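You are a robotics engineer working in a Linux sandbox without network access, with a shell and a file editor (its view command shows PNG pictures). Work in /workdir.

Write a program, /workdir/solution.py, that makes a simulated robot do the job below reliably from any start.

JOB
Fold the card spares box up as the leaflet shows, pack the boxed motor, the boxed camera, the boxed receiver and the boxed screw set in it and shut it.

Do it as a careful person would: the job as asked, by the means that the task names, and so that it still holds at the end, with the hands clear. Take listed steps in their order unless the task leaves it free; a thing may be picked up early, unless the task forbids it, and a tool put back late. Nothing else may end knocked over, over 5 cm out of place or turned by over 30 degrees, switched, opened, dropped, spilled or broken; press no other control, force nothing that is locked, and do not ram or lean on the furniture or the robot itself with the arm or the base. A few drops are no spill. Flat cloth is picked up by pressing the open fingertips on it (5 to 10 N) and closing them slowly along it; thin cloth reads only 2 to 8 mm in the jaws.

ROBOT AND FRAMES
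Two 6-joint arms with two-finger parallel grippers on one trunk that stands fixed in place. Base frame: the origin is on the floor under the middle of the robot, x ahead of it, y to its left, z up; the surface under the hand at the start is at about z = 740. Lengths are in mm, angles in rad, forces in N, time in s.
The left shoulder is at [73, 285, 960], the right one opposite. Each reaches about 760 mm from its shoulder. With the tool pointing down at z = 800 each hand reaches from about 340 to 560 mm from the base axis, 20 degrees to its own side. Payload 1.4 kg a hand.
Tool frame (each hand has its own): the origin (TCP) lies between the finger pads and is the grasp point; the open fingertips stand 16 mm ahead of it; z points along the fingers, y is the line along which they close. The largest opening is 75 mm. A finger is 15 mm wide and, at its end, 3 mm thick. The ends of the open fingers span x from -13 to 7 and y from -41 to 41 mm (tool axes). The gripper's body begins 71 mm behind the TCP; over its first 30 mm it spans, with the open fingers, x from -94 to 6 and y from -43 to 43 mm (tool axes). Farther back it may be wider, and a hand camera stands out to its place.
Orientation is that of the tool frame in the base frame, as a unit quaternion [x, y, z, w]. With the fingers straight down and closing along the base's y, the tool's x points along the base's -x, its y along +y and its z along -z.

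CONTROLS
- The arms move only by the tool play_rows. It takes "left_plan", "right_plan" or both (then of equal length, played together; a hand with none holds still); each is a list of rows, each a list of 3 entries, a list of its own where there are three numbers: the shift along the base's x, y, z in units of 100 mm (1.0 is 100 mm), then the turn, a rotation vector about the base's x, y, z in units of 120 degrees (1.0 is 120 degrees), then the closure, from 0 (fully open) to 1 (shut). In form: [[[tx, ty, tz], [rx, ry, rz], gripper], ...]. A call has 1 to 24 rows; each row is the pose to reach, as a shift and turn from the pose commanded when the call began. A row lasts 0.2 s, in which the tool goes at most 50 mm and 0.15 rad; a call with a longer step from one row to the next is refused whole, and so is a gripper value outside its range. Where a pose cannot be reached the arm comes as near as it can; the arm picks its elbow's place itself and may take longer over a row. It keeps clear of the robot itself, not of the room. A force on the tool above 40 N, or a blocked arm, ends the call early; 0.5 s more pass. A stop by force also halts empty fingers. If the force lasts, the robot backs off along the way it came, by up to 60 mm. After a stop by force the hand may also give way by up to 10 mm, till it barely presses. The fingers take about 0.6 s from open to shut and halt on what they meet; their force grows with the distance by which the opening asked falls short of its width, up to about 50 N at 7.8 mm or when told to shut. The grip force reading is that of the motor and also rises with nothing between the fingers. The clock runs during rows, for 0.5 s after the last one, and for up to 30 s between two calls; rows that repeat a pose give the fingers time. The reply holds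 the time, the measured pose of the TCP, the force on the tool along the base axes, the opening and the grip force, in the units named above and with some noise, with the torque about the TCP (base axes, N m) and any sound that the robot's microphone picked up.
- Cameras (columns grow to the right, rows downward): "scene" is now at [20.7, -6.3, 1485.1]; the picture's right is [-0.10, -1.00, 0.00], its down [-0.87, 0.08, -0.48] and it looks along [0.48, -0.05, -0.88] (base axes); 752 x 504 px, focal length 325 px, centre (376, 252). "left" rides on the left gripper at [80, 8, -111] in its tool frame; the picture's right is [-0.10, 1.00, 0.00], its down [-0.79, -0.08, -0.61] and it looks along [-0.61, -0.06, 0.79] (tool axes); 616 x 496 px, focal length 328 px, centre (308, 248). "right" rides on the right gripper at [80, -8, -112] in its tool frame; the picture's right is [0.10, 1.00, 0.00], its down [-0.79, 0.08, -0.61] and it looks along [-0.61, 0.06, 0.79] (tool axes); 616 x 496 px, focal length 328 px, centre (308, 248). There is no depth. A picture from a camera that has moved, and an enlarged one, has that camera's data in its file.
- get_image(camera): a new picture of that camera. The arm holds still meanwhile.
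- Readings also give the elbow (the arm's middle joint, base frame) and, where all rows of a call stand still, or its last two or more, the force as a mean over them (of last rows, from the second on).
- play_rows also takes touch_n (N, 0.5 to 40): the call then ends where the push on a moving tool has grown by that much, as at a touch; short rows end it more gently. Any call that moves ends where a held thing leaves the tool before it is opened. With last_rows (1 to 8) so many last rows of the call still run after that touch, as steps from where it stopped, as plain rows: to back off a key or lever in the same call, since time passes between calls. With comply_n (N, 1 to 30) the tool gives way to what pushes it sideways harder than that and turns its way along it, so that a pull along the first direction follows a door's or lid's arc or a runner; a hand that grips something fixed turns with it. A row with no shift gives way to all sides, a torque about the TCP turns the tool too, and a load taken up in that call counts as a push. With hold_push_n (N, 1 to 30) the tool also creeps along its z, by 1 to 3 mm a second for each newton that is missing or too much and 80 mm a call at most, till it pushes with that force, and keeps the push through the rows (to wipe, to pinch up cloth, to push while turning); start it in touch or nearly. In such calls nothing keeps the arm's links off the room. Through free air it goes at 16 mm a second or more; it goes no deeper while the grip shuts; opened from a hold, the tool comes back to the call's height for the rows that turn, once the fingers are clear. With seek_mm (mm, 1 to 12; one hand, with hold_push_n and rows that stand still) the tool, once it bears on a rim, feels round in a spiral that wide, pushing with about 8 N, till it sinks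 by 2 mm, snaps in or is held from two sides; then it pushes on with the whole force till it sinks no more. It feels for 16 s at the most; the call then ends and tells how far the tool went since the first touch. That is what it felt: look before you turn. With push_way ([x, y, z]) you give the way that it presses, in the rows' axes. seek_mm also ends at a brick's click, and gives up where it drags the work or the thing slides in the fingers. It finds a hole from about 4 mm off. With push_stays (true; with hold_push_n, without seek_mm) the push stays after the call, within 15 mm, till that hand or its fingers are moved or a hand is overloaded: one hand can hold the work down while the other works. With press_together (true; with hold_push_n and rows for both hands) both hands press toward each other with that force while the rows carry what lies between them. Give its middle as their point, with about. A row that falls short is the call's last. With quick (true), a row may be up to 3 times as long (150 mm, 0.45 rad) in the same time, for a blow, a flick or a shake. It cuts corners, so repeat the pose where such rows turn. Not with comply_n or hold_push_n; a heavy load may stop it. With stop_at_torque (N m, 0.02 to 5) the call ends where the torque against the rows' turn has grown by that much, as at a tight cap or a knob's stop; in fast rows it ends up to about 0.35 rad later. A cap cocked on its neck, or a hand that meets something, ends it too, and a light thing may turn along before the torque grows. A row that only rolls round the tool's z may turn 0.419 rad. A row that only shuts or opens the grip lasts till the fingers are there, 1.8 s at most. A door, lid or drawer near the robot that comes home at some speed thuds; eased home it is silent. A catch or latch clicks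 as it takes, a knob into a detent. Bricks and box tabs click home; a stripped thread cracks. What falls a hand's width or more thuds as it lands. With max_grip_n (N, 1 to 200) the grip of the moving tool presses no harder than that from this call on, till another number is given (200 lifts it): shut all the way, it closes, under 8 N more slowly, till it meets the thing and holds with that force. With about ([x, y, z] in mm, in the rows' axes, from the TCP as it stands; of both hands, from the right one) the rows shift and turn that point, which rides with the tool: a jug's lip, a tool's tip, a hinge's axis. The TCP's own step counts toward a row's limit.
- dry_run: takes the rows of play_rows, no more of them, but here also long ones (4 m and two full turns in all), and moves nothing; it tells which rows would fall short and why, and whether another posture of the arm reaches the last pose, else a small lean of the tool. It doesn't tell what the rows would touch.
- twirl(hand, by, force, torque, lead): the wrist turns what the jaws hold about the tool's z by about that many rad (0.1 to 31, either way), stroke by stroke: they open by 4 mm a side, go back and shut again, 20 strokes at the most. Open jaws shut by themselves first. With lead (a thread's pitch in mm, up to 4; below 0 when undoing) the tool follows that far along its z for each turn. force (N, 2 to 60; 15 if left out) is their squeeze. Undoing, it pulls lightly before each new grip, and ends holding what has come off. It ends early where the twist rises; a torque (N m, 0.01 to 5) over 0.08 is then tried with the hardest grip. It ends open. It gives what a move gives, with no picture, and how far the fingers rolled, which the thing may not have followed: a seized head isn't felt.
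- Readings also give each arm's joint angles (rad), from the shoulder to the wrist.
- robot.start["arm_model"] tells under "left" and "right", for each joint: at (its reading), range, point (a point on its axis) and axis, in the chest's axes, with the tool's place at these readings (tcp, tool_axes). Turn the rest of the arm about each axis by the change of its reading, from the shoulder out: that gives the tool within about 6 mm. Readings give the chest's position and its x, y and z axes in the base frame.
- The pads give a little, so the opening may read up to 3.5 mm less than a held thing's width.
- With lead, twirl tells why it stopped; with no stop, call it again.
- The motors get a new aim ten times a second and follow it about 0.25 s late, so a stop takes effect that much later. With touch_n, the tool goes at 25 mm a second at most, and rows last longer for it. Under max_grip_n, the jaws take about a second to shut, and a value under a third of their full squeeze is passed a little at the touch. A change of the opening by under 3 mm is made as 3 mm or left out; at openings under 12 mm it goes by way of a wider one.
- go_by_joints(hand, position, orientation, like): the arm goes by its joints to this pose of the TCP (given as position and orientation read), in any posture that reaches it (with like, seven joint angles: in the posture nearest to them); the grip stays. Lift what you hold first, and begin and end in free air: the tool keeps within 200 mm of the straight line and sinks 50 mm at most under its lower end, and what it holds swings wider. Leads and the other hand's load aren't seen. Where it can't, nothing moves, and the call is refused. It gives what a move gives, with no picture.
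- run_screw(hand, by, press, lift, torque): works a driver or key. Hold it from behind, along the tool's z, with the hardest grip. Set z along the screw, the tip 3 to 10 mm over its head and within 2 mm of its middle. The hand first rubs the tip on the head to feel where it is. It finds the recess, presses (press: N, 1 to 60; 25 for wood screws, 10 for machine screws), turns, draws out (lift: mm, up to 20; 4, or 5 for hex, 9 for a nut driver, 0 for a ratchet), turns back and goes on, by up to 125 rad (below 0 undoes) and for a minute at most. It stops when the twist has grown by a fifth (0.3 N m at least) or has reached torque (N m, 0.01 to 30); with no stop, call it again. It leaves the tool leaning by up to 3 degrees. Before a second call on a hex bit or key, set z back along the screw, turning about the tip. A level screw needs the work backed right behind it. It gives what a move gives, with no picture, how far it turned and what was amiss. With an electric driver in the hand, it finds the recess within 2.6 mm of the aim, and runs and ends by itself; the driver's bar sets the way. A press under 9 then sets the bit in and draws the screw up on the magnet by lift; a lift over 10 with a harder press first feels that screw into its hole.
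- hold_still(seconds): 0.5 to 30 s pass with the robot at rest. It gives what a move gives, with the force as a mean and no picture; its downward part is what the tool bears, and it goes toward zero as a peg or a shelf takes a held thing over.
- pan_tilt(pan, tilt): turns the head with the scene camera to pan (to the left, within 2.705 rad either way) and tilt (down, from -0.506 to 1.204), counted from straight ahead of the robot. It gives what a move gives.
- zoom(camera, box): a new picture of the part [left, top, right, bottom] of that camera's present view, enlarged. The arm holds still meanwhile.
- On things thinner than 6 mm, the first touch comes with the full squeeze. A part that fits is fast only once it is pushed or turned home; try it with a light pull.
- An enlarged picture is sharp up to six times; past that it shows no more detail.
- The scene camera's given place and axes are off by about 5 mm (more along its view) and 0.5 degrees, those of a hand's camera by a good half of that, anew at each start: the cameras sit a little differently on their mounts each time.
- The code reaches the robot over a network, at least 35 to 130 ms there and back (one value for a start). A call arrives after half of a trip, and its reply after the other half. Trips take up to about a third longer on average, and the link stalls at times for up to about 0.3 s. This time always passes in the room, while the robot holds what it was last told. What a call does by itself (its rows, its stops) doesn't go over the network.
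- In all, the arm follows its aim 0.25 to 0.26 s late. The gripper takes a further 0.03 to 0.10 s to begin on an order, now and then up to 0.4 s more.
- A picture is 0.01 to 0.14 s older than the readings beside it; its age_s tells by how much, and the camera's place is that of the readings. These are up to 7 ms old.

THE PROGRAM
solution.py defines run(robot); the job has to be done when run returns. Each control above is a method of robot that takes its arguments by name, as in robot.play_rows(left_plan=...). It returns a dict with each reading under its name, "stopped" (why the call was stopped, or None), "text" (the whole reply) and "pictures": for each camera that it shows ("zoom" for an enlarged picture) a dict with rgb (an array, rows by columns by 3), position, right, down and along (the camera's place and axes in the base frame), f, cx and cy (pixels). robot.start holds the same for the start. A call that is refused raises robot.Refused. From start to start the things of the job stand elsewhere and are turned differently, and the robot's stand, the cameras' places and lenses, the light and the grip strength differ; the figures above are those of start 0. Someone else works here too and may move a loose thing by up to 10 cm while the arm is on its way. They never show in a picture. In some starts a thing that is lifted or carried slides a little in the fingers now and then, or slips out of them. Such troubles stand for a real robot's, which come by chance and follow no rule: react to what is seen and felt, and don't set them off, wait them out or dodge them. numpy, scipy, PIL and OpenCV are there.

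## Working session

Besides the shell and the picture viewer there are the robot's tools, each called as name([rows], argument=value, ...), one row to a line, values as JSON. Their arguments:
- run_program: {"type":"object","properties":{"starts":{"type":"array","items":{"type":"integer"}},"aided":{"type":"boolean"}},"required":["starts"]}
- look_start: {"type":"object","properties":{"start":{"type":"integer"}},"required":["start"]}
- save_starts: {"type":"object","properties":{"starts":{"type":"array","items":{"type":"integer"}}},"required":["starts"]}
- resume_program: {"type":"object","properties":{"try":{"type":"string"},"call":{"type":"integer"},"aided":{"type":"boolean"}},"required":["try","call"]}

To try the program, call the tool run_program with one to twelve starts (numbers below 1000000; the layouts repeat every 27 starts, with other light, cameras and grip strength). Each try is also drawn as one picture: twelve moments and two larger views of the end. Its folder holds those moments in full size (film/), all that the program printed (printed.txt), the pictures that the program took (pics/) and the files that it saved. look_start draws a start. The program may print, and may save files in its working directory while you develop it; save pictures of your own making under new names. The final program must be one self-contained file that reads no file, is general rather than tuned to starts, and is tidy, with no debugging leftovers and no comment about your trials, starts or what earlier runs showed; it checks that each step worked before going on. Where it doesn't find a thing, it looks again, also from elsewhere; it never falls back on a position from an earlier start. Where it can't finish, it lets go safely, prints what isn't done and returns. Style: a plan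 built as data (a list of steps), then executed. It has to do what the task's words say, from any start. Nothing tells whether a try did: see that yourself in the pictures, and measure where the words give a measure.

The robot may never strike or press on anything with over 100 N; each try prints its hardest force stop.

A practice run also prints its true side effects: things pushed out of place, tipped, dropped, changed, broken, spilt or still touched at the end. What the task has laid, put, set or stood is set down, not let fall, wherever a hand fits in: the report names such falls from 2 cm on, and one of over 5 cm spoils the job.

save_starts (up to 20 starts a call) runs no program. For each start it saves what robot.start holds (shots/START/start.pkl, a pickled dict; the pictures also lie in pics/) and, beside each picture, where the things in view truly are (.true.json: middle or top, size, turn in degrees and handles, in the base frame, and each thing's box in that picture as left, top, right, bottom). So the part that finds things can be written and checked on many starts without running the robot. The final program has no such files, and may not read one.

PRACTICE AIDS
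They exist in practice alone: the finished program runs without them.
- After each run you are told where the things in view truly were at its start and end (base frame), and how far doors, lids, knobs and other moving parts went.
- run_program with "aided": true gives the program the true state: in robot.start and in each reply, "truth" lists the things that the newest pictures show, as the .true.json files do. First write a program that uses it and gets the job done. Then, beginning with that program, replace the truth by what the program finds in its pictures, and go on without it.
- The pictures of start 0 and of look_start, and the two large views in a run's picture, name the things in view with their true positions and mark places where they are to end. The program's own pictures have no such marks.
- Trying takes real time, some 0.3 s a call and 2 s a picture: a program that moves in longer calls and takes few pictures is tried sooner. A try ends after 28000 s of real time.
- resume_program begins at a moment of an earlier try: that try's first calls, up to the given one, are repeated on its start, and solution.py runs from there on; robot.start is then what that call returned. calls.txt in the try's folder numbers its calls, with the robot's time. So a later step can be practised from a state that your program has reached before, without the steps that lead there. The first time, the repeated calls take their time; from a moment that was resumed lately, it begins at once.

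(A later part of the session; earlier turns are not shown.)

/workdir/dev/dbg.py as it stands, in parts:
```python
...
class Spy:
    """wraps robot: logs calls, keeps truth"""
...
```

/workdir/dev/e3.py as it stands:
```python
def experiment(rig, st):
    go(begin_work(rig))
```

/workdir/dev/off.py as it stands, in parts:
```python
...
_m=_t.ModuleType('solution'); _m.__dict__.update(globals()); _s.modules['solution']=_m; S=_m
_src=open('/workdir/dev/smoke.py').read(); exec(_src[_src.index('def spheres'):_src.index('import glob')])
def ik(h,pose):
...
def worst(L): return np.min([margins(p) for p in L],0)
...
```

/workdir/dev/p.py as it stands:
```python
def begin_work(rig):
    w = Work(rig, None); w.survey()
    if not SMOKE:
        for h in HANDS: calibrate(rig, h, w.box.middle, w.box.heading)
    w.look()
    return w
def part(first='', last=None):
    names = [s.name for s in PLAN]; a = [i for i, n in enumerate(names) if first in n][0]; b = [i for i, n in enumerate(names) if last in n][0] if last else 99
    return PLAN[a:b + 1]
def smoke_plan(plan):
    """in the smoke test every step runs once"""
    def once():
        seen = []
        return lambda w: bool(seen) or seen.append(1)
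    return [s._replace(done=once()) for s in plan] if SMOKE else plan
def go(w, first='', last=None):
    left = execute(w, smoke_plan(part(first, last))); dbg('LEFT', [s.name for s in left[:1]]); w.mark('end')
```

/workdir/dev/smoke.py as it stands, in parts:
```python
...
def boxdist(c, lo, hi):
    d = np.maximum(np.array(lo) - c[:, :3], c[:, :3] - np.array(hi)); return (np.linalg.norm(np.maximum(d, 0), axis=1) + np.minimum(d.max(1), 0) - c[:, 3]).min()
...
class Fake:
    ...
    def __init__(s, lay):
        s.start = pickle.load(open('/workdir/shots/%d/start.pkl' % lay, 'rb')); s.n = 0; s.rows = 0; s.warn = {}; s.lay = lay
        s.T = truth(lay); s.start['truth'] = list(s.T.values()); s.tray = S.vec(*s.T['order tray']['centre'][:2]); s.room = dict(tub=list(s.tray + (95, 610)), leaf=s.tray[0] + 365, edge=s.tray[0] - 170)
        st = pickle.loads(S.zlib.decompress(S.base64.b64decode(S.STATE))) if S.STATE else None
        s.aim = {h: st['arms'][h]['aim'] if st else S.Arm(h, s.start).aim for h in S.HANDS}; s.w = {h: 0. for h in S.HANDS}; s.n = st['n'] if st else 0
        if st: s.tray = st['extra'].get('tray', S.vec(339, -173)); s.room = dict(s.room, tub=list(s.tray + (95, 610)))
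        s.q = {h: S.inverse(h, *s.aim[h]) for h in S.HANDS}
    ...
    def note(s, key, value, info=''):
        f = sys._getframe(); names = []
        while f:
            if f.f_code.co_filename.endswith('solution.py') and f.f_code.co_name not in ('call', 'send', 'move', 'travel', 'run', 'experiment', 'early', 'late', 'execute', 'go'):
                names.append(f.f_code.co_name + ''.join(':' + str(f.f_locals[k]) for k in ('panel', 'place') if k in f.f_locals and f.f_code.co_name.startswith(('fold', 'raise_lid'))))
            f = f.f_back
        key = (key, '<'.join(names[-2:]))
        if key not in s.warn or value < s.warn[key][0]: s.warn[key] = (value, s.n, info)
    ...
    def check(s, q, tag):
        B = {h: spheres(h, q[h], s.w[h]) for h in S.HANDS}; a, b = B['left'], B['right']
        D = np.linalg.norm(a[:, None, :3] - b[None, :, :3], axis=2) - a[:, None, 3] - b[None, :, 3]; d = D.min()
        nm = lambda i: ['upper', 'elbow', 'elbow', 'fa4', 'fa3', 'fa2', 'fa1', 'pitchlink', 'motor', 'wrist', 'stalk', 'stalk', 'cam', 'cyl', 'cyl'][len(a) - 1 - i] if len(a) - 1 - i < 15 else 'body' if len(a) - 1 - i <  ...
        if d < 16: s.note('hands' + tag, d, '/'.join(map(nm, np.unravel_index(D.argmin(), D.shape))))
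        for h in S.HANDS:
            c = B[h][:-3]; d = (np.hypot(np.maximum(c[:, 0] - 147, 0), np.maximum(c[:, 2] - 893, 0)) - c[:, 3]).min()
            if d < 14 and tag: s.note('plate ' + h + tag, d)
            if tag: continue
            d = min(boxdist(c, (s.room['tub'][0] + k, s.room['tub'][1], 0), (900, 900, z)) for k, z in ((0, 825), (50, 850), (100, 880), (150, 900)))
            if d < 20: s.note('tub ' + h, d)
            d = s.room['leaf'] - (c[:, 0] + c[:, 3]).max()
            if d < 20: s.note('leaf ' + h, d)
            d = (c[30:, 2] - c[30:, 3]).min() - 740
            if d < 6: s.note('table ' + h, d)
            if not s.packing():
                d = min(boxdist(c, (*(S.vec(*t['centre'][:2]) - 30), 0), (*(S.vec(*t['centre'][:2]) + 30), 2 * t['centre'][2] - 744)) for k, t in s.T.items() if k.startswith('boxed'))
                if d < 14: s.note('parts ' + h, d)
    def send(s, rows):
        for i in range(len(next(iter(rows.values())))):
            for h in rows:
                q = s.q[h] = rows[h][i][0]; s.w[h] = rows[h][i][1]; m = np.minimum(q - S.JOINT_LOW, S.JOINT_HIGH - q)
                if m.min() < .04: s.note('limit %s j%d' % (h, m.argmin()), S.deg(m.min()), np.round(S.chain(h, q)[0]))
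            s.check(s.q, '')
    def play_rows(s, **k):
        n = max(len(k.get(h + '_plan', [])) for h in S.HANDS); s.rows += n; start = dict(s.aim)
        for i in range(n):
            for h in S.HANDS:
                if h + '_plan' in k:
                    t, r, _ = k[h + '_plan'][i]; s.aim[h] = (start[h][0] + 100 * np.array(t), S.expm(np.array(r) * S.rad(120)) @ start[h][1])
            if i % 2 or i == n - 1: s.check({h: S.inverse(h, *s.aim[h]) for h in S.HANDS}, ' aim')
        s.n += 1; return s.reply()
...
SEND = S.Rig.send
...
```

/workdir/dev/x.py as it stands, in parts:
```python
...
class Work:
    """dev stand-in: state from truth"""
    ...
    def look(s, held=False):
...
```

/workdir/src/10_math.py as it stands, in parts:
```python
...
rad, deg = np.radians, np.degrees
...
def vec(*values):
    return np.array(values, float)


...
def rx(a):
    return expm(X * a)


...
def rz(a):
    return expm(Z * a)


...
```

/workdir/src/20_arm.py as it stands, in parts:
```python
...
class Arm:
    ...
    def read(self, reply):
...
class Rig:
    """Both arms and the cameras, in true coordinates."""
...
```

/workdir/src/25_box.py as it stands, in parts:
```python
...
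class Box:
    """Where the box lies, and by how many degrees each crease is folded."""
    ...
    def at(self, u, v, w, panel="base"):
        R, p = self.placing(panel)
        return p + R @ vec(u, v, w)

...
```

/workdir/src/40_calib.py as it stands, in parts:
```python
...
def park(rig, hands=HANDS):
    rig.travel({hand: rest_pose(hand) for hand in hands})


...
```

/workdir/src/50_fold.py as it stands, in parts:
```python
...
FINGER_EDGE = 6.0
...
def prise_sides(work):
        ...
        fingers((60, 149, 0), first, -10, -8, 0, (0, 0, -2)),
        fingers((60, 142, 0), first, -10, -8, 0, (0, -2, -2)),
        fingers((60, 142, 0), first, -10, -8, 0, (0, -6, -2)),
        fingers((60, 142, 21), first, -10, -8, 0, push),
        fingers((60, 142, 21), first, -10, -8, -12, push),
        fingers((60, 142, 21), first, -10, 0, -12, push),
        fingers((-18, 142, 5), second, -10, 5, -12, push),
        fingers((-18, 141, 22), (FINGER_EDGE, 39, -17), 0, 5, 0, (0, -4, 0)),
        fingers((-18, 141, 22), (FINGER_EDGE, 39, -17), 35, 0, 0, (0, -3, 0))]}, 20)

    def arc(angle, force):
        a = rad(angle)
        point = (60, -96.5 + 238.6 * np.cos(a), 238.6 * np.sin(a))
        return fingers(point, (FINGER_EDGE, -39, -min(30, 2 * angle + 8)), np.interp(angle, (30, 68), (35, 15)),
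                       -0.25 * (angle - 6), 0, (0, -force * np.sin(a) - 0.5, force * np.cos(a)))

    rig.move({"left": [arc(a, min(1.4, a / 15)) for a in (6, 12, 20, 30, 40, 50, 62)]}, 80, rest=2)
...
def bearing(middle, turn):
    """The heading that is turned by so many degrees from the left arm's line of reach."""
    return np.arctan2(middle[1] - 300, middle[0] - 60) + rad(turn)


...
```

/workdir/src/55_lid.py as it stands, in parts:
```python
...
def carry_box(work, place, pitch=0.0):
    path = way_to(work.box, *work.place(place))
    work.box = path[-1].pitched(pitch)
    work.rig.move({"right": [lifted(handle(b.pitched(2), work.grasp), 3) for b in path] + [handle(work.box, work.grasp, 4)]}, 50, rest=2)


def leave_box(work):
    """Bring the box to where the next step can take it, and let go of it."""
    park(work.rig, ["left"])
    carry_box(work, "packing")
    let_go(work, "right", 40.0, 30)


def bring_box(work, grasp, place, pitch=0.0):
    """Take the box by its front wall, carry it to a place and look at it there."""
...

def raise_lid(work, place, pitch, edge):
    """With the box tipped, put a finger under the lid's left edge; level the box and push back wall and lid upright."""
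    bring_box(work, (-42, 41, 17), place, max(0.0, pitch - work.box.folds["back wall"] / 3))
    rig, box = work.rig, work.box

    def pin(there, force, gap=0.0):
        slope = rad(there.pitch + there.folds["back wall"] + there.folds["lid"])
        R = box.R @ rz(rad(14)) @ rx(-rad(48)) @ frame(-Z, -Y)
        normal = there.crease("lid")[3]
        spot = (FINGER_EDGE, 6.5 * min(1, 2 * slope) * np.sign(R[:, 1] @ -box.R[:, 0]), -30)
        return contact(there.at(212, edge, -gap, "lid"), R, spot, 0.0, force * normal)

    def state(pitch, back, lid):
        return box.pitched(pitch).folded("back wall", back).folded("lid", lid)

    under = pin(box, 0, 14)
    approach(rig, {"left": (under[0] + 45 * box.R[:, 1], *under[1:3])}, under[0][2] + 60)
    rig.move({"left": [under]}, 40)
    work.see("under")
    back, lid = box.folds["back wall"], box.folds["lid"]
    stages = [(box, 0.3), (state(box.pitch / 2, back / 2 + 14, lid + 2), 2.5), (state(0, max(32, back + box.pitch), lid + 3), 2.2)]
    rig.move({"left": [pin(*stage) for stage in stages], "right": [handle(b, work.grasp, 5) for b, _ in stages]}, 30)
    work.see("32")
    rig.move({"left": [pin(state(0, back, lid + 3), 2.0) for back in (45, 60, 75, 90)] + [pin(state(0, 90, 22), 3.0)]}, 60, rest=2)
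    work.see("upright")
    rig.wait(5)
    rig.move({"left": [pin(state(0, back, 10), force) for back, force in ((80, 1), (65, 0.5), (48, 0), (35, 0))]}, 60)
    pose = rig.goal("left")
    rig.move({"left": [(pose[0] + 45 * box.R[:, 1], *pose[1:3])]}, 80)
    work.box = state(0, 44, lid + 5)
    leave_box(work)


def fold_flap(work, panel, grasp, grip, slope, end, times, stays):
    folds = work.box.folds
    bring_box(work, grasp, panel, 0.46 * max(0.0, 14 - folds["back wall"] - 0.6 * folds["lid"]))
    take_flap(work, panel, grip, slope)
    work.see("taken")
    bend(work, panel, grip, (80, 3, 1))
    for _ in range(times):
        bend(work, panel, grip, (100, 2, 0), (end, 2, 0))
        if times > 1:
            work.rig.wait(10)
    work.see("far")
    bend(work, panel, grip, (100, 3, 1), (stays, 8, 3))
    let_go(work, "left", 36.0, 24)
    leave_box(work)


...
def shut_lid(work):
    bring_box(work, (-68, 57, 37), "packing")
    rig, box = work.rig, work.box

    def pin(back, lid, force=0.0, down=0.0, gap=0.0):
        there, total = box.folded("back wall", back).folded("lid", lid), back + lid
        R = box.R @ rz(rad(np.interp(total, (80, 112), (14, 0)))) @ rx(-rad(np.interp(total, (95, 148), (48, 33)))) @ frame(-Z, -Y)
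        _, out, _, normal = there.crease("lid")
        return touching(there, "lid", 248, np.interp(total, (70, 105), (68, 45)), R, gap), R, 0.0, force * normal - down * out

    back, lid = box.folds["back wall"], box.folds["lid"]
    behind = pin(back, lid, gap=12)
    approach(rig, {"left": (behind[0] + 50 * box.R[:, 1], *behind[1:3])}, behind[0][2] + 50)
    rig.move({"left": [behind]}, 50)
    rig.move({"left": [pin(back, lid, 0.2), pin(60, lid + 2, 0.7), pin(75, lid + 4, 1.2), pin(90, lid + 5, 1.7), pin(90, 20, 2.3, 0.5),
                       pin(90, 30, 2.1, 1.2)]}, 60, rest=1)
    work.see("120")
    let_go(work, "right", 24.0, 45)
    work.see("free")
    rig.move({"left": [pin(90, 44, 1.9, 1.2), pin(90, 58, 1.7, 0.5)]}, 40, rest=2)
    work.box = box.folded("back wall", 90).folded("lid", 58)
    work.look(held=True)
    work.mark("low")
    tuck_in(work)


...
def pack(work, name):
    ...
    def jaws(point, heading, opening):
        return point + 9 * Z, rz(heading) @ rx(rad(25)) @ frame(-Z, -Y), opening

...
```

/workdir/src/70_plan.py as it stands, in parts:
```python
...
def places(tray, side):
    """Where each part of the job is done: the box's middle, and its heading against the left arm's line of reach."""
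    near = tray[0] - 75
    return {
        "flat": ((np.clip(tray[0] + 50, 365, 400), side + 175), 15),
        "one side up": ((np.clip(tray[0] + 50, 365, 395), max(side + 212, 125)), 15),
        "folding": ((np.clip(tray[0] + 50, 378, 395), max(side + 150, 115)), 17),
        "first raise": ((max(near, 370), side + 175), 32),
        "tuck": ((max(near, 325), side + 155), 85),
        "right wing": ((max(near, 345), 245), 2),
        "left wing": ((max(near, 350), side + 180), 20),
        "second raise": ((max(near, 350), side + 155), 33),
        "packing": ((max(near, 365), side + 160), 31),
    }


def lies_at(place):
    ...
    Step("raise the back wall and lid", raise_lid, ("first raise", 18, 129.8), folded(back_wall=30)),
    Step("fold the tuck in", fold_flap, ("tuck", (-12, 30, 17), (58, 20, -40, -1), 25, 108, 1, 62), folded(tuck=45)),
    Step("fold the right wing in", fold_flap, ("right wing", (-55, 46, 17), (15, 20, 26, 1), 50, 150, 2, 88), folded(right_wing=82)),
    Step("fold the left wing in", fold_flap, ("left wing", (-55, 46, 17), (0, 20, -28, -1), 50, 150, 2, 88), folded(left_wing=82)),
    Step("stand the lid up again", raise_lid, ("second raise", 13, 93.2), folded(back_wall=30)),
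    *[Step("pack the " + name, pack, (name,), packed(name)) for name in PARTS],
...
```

View /workdir/pics/m.png

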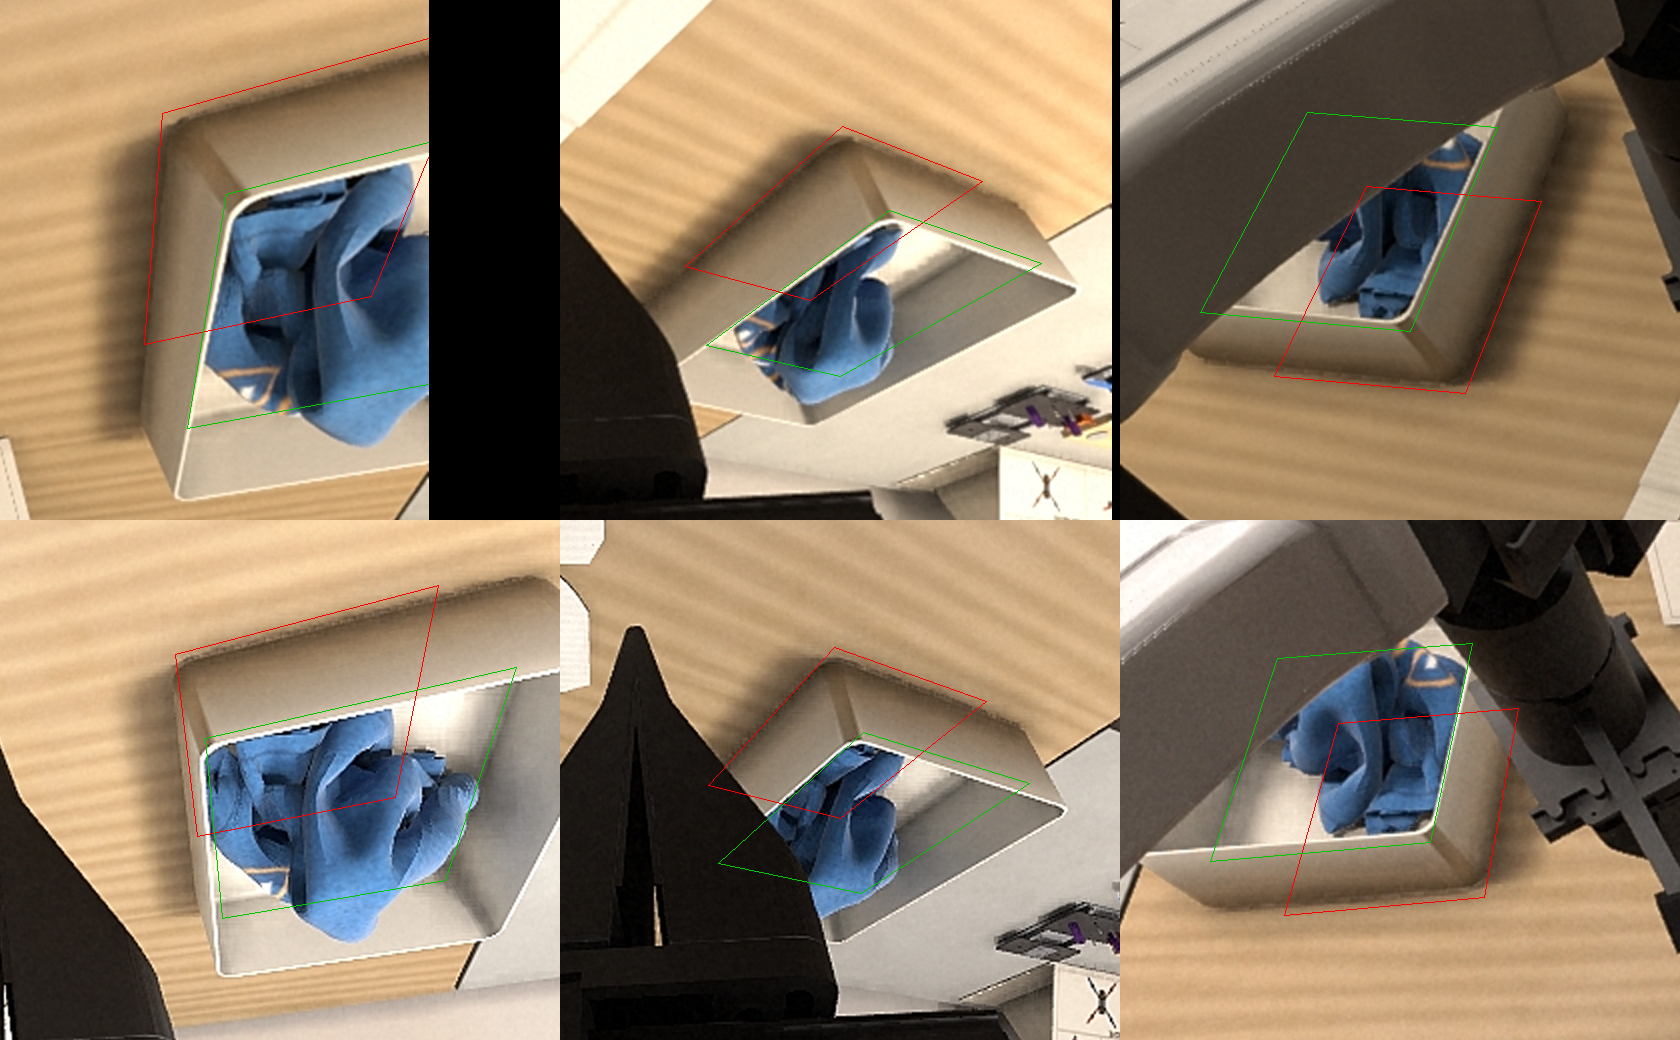

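```bash
cd /workdir
python3 - <<'E'
s=open('/workdir/dev/smoke.py').read()
s=s.replace("d = min(boxdist(c, (s.room['tub'][0] + k, s.room['tub'][1], 0), (900, 900, z)) for k, z in ((0, 825), (50, 850), (100, 880), (150, 900)))","d = boxdist(c, (*s.room['tub'], 0), (900, 900, 830))")
s=s.replace("leaf=s.tray[0] + 365","leaf=max(695, s.tray[0] + 365)").replace("d = s.room['leaf'] - (c[:, 0] + c[:, 3]).max()","d = s.room['leaf'] - (c[:, 0] + c[:, 3] - .25 * (c[:, 2] - 740)).max()")
s=s.replace("if d < 6: s.note('table '","if d < 3: s.note('table '").replace("if d < 20: s.note('tub '","if d < 15: s.note('tub '").replace("if d < 20: s.note('leaf '","if d < 15: s.note('leaf '").replace("if d < 14: s.note('parts '","if d < 8: s.note('parts '")
s=s.replace("'<'.join(names[-2:])","names[-1]").replace("if d < 14 and tag: s.note('plate ","if d < 6 and tag: s.note('plate ")
s=s.replace("            s.check(s.q, '')","            if i % 2 == 0: s.check(s.q, '')").replace("if i % 2 or i == n - 1: s.check","if i % 3 == 2 or i == n - 1: s.check")
open('/workdir/dev/smoke.py','w').write(s)
E
time LAY="0 1 2 9 10 18 20 21 23 8" dev/go dev/e3.py
```

```text
limit left j3 fold_side:right side:folding 0:2 23:2 (2) [350.  -4. 878.]
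plate right aim fold_ear:right front ear 0:0 1:0 2:0 9:0 10:0 18:0 (9) 
tub left raise_lid:first raise 21:-28 10:-27 8:-16 18:5 2:8 9:9 (10) 
hands fold_flap:right wing 2:-16 18:-15 0:-6 1:-6 9:-6 10:-6 (10) cam/motor
parts right fold_flap:right wing 8:-4 1:-4 21:-1 10:6 9:6 20:6 (6) 
parts right fold_flap:left wing 8:-4 1:-4 21:-4 9:1 10:6 20:6 (6) 
tub left fold_side:left side:one side up 21:-12 10:-11 8:-2 18:12 2:14 (5) 
tub left raise_front 9:-19 20:-19 (2) 
limit right j2 firm_ear 8:-10 21:-8 10:2 (3) [505.  54. 874.]
tub left raise_lid:second raise 21:-4 10:-3 8:2 (3) 
limit right j2 pack 10:-10 21:-10 8:-10 18:-3 (4) [384. 174. 824.]
parts left fold_side:right side:folding 8:0 21:6 (2) 
smoke done 395 calls 3892 rows
real	1m8.682s
user	2m7.703s
sys	0m2.306s
```

```bash
cd /workdir; cat > dev/scan.py <<'E'
"""step-level clearance scan. scan(steps, layouts, variants) ; variant = function(S, work) that patches things"""
import sys, copy, pickle, multiprocessing, itertools, numpy as np
sys.path.insert(0, '/workdir/dev')
import smoke as K
S = K.S; S.check_grip = lambda *a: None; S.Spy.show = lambda *a: None; S.dbg = lambda *a: None
NEED = dict(hands=12, plate=6, tub=18, leaf=15, parts=10, limit=4, table=2)
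FOLDS = {}
def before(name):
    f = dict.fromkeys(S.PANELS, 0.)
    for n, d in (('left side up', {'left side': 85, 'right side': 18}), ('right side up', {'right side': 85}), ('left front ear', {'left front ear': 72}), ('left back ear in', {'left back ear': 72}), ('right front ear', {'right front ear': 72}), ('right back ear in', {'right back ear': 72}),
                 ('raise the front', {'front wall': 50, 'wall top': 3}), ('upright', {}), ('roll', {'front wall': 90, 'wall top': 80, 'inner wall': 100, 'left side': 88, 'right side': 88}), ('firm the left', {}), ('firm the right', {}), ('raise the back', {'back wall': 44, 'lid': 5}), ('tuck in', {'back wall': 6, 'lid': 3, 'tuck': 56}),
                 ('right wing', {'right wing': 88}), ('left wing', {'left wing': 88}), ('stand', {'back wall': 44, 'lid': 12})):
        if n in name: return f
        f.update(d)
    return f
class Fake(K.Fake):
    def note(s, key, value, info=''):
        k = key.split()[0]; v = value - NEED[k] + (8 if 'aim' in key else 0)
        if v < s.worst[0]: s.worst = (v, key + ('/' + info if isinstance(info, str) and info else ''))
def trial(job):
    name, lay, start, place, patch = job
    f = Fake(lay); f.worst = (0, ''); S.SMOKE = f
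    def spy(rig, rows, **o): f.send(rows); return K.SEND(rig, rows, **o)
    S.Rig.send = spy; S.SPY = S.Spy(f); rig = S.Rig(S.SPY); w = S.Work(rig, None); w.shot = lambda *a: None
    t = f.T['order tray']; w.tray = f.tray; a = S.rad(t['yaw'] + 90); w.side = w.tray[1] + 100 * (abs(np.cos(a)) + abs(np.sin(a))); w.pivot = w.off = np.zeros(2)
    old = w.place
    def pl(n):
        if n in place:
            x, y, hd = place[n](w) if callable(place[n]) else eval(place[n], dict(np=np, side=w.side, tx=w.tray[0], ty=w.tray[1], b=lambda x, y, t: (x, y, S.deg(S.bearing((x, y), t)))))
            return S.vec(x, y), S.rad(hd)
        return old(n)
    w.place = pl; S.park(rig); f.worst = (0, '')
    for nm in name.split('+'):
        step = [s for s in S.PLAN if nm in s.name][0]; w.box = S.Box(*pl(start), before(step.name))
        args = eval(patch, dict(a=step.arguments)) if patch else step.arguments
        step.action(w, *args); S.park(rig)
    return f.worst
def scan(name, lays, start, places=({},), patches=('',), top=8):
    V = list(itertools.product(places, patches))
    R = multiprocessing.Pool(2).map(trial, [(name, l, start, p, q) for p, q in V for l in lays], 2); n = len(lays)
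    rows = sorted(((min(r[0] for r in R[i * n:i * n + n]), sum(r[0] for r in R[i * n:i * n + n]), i) for i in range(len(V))), reverse=True)
    print('==', name)
    for m, _, i in rows[:top]: print('%.0f' % m, list(V[i][0].values()), V[i][1], ' '.join('%d:%.0f %s' % (l, *r) for l, r in zip(lays, R[i * n:i * n + n]) if r[0] < 0))
def grid(name, xs, ys, hs, bearing=False): return [{name: ('b(%s,%s,%s)' if bearing else '(%s,%s,%s)') % v} for v in itertools.product(xs, ys, hs)]
E
cat > /tmp/t.py <<'E'
import sys; sys.path.insert(0,'/workdir/dev')
from scan import *
L=[0,9,21,18]
scan('raise the back',L,'first raise',[dict(p,packing=p['first raise']) for p in grid('first raise',['max(tx-75,350)','max(tx-75,375)'],['side+160','side+180'],[-14,-7,0])],top=5)
scan('fold the left side',L,'flat',grid('flat',['np.clip(tx+50,345,385)','np.clip(tx+50,365,400)'],['side+160','side+175'],[-12,-6,0]),top=5)
scan('pack the boxed rec+pack the boxed motor',[21,8,0],'packing',grid('packing',[330,350],['side+150','side+170'],[-10,0,10]),top=5)
E
time python3 /tmp/t.py
```

```text
== raise the back
-14 ['(max(tx-75,375),side+160,-7)', '(max(tx-75,375),side+160,-7)']  9:-5 limit left j2 21:-14 limit left j2 18:-14 limit left j2
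-15 ['(max(tx-75,350),side+160,-7)', '(max(tx-75,350),side+160,-7)']  21:-15 tub left 18:-14 limit left j2
-16 ['(max(tx-75,350),side+160,-14)', '(max(tx-75,350),side+160,-14)']  0:-14 limit left j2 9:-14 limit left j2 21:-16 limit left j3 18:-14 limit left j2
-16 ['(max(tx-75,375),side+160,-14)', '(max(tx-75,375),side+160,-14)']  0:-14 limit left j2 9:-14 limit left j2 21:-16 limit left j3 18:-14 limit left j2
-18 ['(max(tx-75,350),side+180,-14)', '(max(tx-75,350),side+180,-14)']  0:-14 limit left j2 9:-14 limit left j2 21:-18 limit left j3 18:-14 limit left j2
== fold the left side
-4 ['(np.clip(tx+50,365,400),side+160,-12)']  21:-4 tub left
-4 ['(np.clip(tx+50,345,385),side+160,-12)']  21:-4 tub left
-12 ['(np.clip(tx+50,365,400),side+160,-6)']  21:-12 tub left
-12 ['(np.clip(tx+50,345,385),side+160,-6)']  21:-12 tub left
-17 ['(np.clip(tx+50,365,400),side+160,0)']  21:-17 tub left
== pack the boxed rec+pack the boxed motor
-14 ['(330,side+150,-10)']  21:-14 limit right j2
-14 ['(350,side+170,10)']  21:-14 limit right j2 8:-14 limit right j2
-14 ['(350,side+170,0)']  21:-14 limit right j2 8:-14 limit right j2
-14 ['(350,side+170,-10)']  21:-14 limit right j2 8:-14 limit right j2
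-14 ['(350,side+150,10)']  21:-14 limit right j2 8:-14 limit right j2
real	1m0.871s
user	1m55.796s
sys	0m1.588s
```

```bash
cd /workdir; python3 - <<'E'
s=open('/workdir/src/55_lid.py').read()
s=s.replace('''def leave_box(work):
    """Bring the box to where the next step can take it, and let go of it."""
    park(work.rig, ["left"])
    carry_box(work, "packing")
''','''def leave_box(work, place=None):
    park(work.rig, ["left"])
    if place:
        carry_box(work, place)
''')
s=s.replace('''        leave_box(work)
        work.look()''','''        leave_box(work, "middle")
        work.look()''')
s=s.replace('def raise_lid(work, place, pitch, edge):','def raise_lid(work, place, pitch, edge, then=None):')
s=s.replace('there.at(212, edge, -gap, "lid")','there.at(190, edge, -gap, "lid")').replace('under[0] + 45 * box.R[:, 1]','under[0] + 37 * box.R[:, 1]').replace('pose[0] + 45 * box.R[:, 1]','pose[0] + 37 * box.R[:, 1]')
s=s.replace('lid + 2), 2.5), (state(0, max(32, back + box.pitch), lid + 3), 2.2)]','lid + 2), 2.9), (state(0, max(32, back + box.pitch), lid + 3), 2.6)]').replace('lid + 3), 2.0) for back in (45, 60, 75, 90)] + [pin(state(0, 90, 22), 3.0)]','lid + 3), 2.3) for back in (45, 60, 75, 90)] + [pin(state(0, 90, 22), 3.5)]')
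s=s.replace('''lid + 5)
    leave_box(work)''','''lid + 5)
    leave_box(work, then)''')
s=s.replace('times, stays):','times, stays, then=None):').replace('''36.0, 24)
    leave_box(work)''','''36.0, 24)
    leave_box(work, then)''')
s=s.replace('bring_box(work, (-68, 57, 37), "packing")','bring_box(work, (-68, 57, 37), "shutting")')
s=s.replace('rz(heading) @ rx(rad(25))','rz(heading) @ rx(rad(28))')
open('/workdir/src/55_lid.py','w').write(s)
s=open('/workdir/src/70_plan.py').read()
s=s.replace('''        "packing": ((max(near, 365), side + 160), 31),
''','''        "packing": ((max(near, 365), side + 160), 31),
        "shutting": ((max(near, 365), side + 160), 31),
        "middle": ((max(near, 345), side + 240), 15),
''').replace('1, 62), folded','1, 62, "middle"), folded').replace('13, 93.2)','13, 93.2, "packing")').replace('("left wing", (-55, 46, 17)','("left wing", (-40, 38, 17)')
open('/workdir/src/70_plan.py','w').write(s)
E
cat dev/x.py dev/p.py dev/e3.py > /tmp/e.py; dev/b.sh /tmp/e.py
cat > /tmp/t.py <<'E'
import sys; sys.path.insert(0,'/workdir/dev')
from scan import *
L=[0,9,21,18]
scan('raise the back',L,'first raise',grid('first raise',['max(tx-80,345)','max(tx-80,365)'],['side+160','max(side+160,110)'],[-8,-3,2]),top=4)
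scan('pack the boxed rec+pack the boxed motor+pack the boxed cam',[21,8,0,9,18],'packing',grid('packing',['max(tx-80,335)','max(tx-80,355)'],['side+145'],[-25,-15,-5]),top=4)
scan('right wing',L,'right wing',grid('right wing',['max(tx-80,345)'],[235,260],[-2,4],True),['(a[0],(%s),(%s))+a[3:]'%(g,k) for g in ('-55,46,17','-66,52,22') for k in ('15,20,26,1','28,20,26,1','22,20,16,1')],top=6)
E
time python3 /tmp/t.py
```

```text
== raise the back
-16 ['(max(tx-80,365),side+160,-8)']  21:-16 tub left
-18 ['(max(tx-80,345),side+160,-8)']  21:-18 tub left
-22 ['(max(tx-80,365),max(side+160,110),-8)']  0:-22 tub left 9:-18 tub left 21:-16 tub left
-22 ['(max(tx-80,345),max(side+160,110),-8)']  0:-22 tub left 9:-19 tub left 21:-18 tub left
== pack the boxed rec+pack the boxed motor+pack the boxed cam
0 ['(max(tx-80,355),side+145,-25)']  
0 ['(max(tx-80,335),side+145,-5)']  
0 ['(max(tx-80,335),side+145,-15)']  
0 ['(max(tx-80,335),side+145,-25)']  
== right wing
-8 ['b(max(tx-80,345),260,-2)'] (a[0],(-66,52,22),(22,20,16,1))+a[3:] 0:-1 hands/elbow/motor 9:-1 hands/elbow/motor 21:-1 hands/elbow/motor 18:-8 hands/elbow/motor
-10 ['b(max(tx-80,345),235,4)'] (a[0],(-66,52,22),(15,20,26,1))+a[3:] 0:-4 hands/cam/motor 9:-4 hands/cam/motor 21:-4 hands/cam/motor 18:-10 hands/cam/motor
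-10 ['b(max(tx-80,345),235,-2)'] (a[0],(-66,52,22),(15,20,26,1))+a[3:] 0:-4 hands/cam/motor 9:-4 hands/cam/motor 21:-4 hands/cam/motor 18:-10 hands/cam/motor
-12 ['b(max(tx-80,345),260,4)'] (a[0],(-66,52,22),(15,20,26,1))+a[3:] 0:-9 tub left 9:-6 hands/cam/motor 21:-6 hands/cam/motor 18:-12 hands/cam/motor
-12 ['b(max(tx-80,345),260,-2)'] (a[0],(-66,52,22),(15,20,26,1))+a[3:] 0:-6 hands/cam/motor 9:-6 hands/cam/motor 21:-6 hands/cam/motor 18:-12 hands/cam/motor
-13 ['b(max(tx-80,345),260,-2)'] (a[0],(-55,46,17),(22,20,16,1))+a[3:] 0:-10 hands/elbow/motor 9:-10 hands/elbow/motor 21:-10 hands/elbow/motor 18:-13 hands/elbow/motor
real	1m19.630s
user	2m30.378s
sys	0m2.017s
```

```bash
cd /workdir; python3 - <<'E'
s=open('/workdir/src/50_fold.py').read()
s=s.replace('(FINGER_EDGE, 39, -17), 35, 0, 0, (0, -3, 0))','(FINGER_EDGE, 39, -17), 25, 0, 0, (0, -3, 0))')
s=s.replace('np.interp(angle, (30, 68), (35, 15)),','np.interp(angle, (6, 18, 30, 68), (25, 35, 35, 15)),')
s=s.replace('(0, -force * np.sin(a) - 0.5, force * np.cos(a))','(0, -force * np.sin(a) - np.interp(angle, (6, 20), (2, 0.5)), force * np.cos(a))')
open('/workdir/src/50_fold.py','w').write(s)
s=open('/workdir/dev/smoke.py').read()
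s=s.replace("if d < 15: s.note('tub ' + h, d)","if d < 20: s.note('tub ' + h, d, nm(int(np.argmin([boxdist(c[i:i + 1], (*s.room['tub'], 0), (900, 900, 830)) for i in range(len(c))]))))")
open('/workdir/dev/smoke.py','w').write(s)
E
cat dev/x.py dev/p.py dev/e3.py > /tmp/e.py; dev/b.sh /tmp/e.py
cat > /tmp/t.py <<'E'
import sys; sys.path.insert(0,'/workdir/dev')
from scan import *
L=[0,9,21,18,10]
scan('raise the back',L,'first raise',grid('first raise',['max(tx-80,355)'],['side+145'],[-12,-8,-3]),top=4)
scan('fold the left side',L,'flat',grid('flat',['np.clip(tx+50,360,395)'],['side+168'],[-10,-5]),top=4)
scan('right wing',[0,18],'right wing',grid('right wing',['max(tx-80,340)'],[250],[-2,2],True),['(a[0],(%s),(%s))+a[3:]'%(g,k) for g in ('-60,50,27','-64,54,32') for k in ('15,20,26,1','22,20,20,1','28,20,20,1')],top=5)
scan('raise the front+upright+roll+firm the left+firm the right',L,'folding',grid('folding',['np.clip(tx+50,378,390)'],['side+150','max(side+150,90)'],[-20,-14,-8]),top=4)
scan('left front ear+left back ear in+right front ear+right back ear in',L,'folding',grid('folding',['np.clip(tx+50,378,390)'],['side+150','max(side+150,90)'],[-20,-14,-8]),top=4)
E
time python3 /tmp/t.py
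```

```text
== raise the back
-3 ['(max(tx-80,355),side+145,-8)']  21:-3 tub left/motor 10:-3 tub left/motor
-14 ['(max(tx-80,355),side+145,-12)']  21:-14 limit left j2 10:-14 limit left j2
-15 ['(max(tx-80,355),side+145,-3)']  21:-15 tub left/motor 10:-15 tub left/motor
== fold the left side
0 ['(np.clip(tx+50,360,395),side+168,-5)']  
0 ['(np.clip(tx+50,360,395),side+168,-10)']  
== right wing
-8 ['b(max(tx-80,340),250,-2)'] (a[0],(-64,54,32),(22,20,20,1))+a[3:] 18:-8 hands/cam/motor
-9 ['b(max(tx-80,340),250,2)'] (a[0],(-64,54,32),(15,20,26,1))+a[3:] 0:-2 hands/cam/motor 18:-9 hands/cam/motor
-9 ['b(max(tx-80,340),250,-2)'] (a[0],(-64,54,32),(15,20,26,1))+a[3:] 0:-1 hands/cam/motor 18:-9 hands/cam/motor
-10 ['b(max(tx-80,340),250,2)'] (a[0],(-64,54,32),(22,20,20,1))+a[3:] 18:-10 hands/elbow/motor
-11 ['b(max(tx-80,340),250,2)'] (a[0],(-64,54,32),(28,20,20,1))+a[3:] 0:-3 hands/cam/motor 18:-11 hands/cam/motor
== raise the front+upright+roll+firm the left+firm the right
-7 ['(np.clip(tx+50,378,390),side+150,-8)']  21:-7 limit right j2
-8 ['(np.clip(tx+50,378,390),max(side+150,90),-8)']  9:-8 tub left/motor 21:-7 limit right j2
-23 ['(np.clip(tx+50,378,390),side+150,-14)']  9:-23 tub left/motor 10:-22 tub left/motor
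-37 ['(np.clip(tx+50,378,390),max(side+150,90),-14)']  9:-37 tub left/motor 10:-22 tub left/motor
== left front ear+left back ear in+right front ear+right back ear in
0 ['(np.clip(tx+50,378,390),max(side+150,90),-8)']  
0 ['(np.clip(tx+50,378,390),max(side+150,90),-14)']  
0 ['(np.clip(tx+50,378,390),side+150,-8)']  
0 ['(np.clip(tx+50,378,390),side+150,-14)']  
real	1m10.815s
user	2m10.452s
sys	0m1.688s
```

```bash
cd /workdir && ls && ls src dev && wc -l src/* && cat src/70_plan.py
```

```text
dev
keep
pics
runs
shots
solution.py
src
start0
dev:
a1.py
a2.py
a3.py
a4.py
a5.py
a6.py
b.sh
cal.pkl
dbg.py
ds.py
e1.py
e2.py
e3.py
e4.py
go
kin.py
lib.py
m.py
mk.sh
o
off.py
p.py
plan.py
scan.py
smoke.py
util.py
x.py

src:
10_math.py
20_arm.py
25_box.py
30_vision.py
40_calib.py
50_fold.py
55_lid.py
70_plan.py
   66 src/10_math.py
  268 src/20_arm.py
   80 src/25_box.py
  158 src/30_vision.py
   94 src/40_calib.py
  367 src/50_fold.py
  260 src/55_lid.py
   96 src/70_plan.py
 1389 total


# ---------------------------------------------------------------- the plan

def places(tray, side):
    """Where each part of the job is done: the box's middle, and its heading against the left arm's line of reach."""
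    near = tray[0] - 75
    return {
        "flat": ((np.clip(tray[0] + 50, 365, 400), side + 175), 15),
        "one side up": ((np.clip(tray[0] + 50, 365, 395), max(side + 212, 125)), 15),
        "folding": ((np.clip(tray[0] + 50, 378, 395), max(side + 150, 115)), 17),
        "first raise": ((max(near, 370), side + 175), 32),
        "tuck": ((max(near, 325), side + 155), 85),
        "right wing": ((max(near, 345), 245), 2),
        "left wing": ((max(near, 350), side + 180), 20),
        "second raise": ((max(near, 350), side + 155), 33),
        "packing": ((max(near, 365), side + 160), 31),
        "shutting": ((max(near, 365), side + 160), 31),
        "middle": ((max(near, 345), side + 240), 15),
    }


def lies_at(place):
    def done(work):
        middle, heading = work.place(place)
        return norm(work.box.middle - middle) < 16 and abs(deg(work.box.heading - heading)) < 6
    return done


def folded(**least):
    return lambda work: all(work.box.folds[panel.replace("_", " ")] >= angle for panel, angle in least.items())


def packed(name):
    return lambda work: work.is_packed(name)


Step = namedtuple("Step", "name action arguments done")

PLAN = [
    Step("lay the blank straight", slide_blank, (), lies_at("flat")),
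    Step("fold the left side up", fold_side, ("left side", (20, 20, -28, -1), "one side up"), folded(left_side=72)),
    Step("fold the right side up", fold_side, ("right side", (0, 22, 33, 1), "folding"), folded(right_side=72)),
    Step("fold the left front ear in", fold_ear, ("left", "front"), folded(left_front_ear=58)),
    Step("fold the left back ear in", fold_ear, ("left", "back"), folded(left_back_ear=58)),
    Step("fold the right front ear in", fold_ear, ("right", "front"), folded(right_front_ear=58)),
    Step("fold the right back ear in", fold_ear, ("right", "back"), folded(right_back_ear=58)),
    Step("raise the front wall", raise_front, (), folded(front_wall=35)),
    Step("set the sides upright", straighten_sides, (), folded(left_side=83, right_side=83)),
    Step("roll the inner wall over", roll_front, (), folded(front_wall=85, wall_top=65, inner_wall=85)),
    Step("firm the left back ear", firm_ear, ("left",), folded(left_back_ear=84)),
    Step("firm the right back ear", firm_ear, ("right",), folded(right_back_ear=84)),
    Step("raise the back wall and lid", raise_lid, ("first raise", 18, 129.8), folded(back_wall=30)),
    Step("fold the tuck in", fold_flap, ("tuck", (-12, 30, 17), (58, 20, -40, -1), 25, 108, 1, 62, "middle"), folded(tuck=45)),
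    Step("fold the right wing in", fold_flap, ("right wing", (-55, 46, 17), (15, 20, 26, 1), 50, 150, 2, 88), folded(right_wing=82)),
    Step("fold the left wing in", fold_flap, ("left wing", (-40, 38, 17), (0, 20, -28, -1), 50, 150, 2, 88), folded(left_wing=82)),
    Step("stand the lid up again", raise_lid, ("second raise", 13, 93.2, "packing"), folded(back_wall=30)),
    *[Step("pack the " + name, pack, (name,), packed(name)) for name in PARTS],
    Step("shut the lid", shut_lid, (), folded(back_wall=82, lid=84)),
]


def retreat(rig):
    """Open both hands where they are, draw them back and park them."""
    for _ in range(3):
        try:
            for hand in HANDS:
                pose = rig.goal(hand)
                if pose[0][2] < TABLE + 200:
                    if 1 < rig.arm[hand].width < 60 and rig.arm[hand].grip > 8:
                        pose = (*pose[:2], min(FULL_OPENING, rig.arm[hand].width + 22))
                    rig.move({hand: [pose[:3]] * 3 + [drawn_back(pose, 30), lifted(drawn_back(pose, 30), 60)]}, 60, max_grip_n=200)
            park(rig)
            return
        except Stopped:
            pass


def execute(work, plan, tries=3):
    """Do the steps in order, checking each one; returns those that are not done."""
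    for index, step in enumerate(plan):
        for attempt in range(tries + 1):
            if step.done(work):
                break
            if attempt == tries:
                return plan[index:]
            try:
                work.mark(step.name + " %d" % attempt)
                step.action(work, *step.arguments)
                park(work.rig)
            except Failed as trouble:
                print("%s: %s" % (step.name, trouble))
                dbg("FAILED", step.name, trouble)
                retreat(work.rig)
            work.look()
    return []
```

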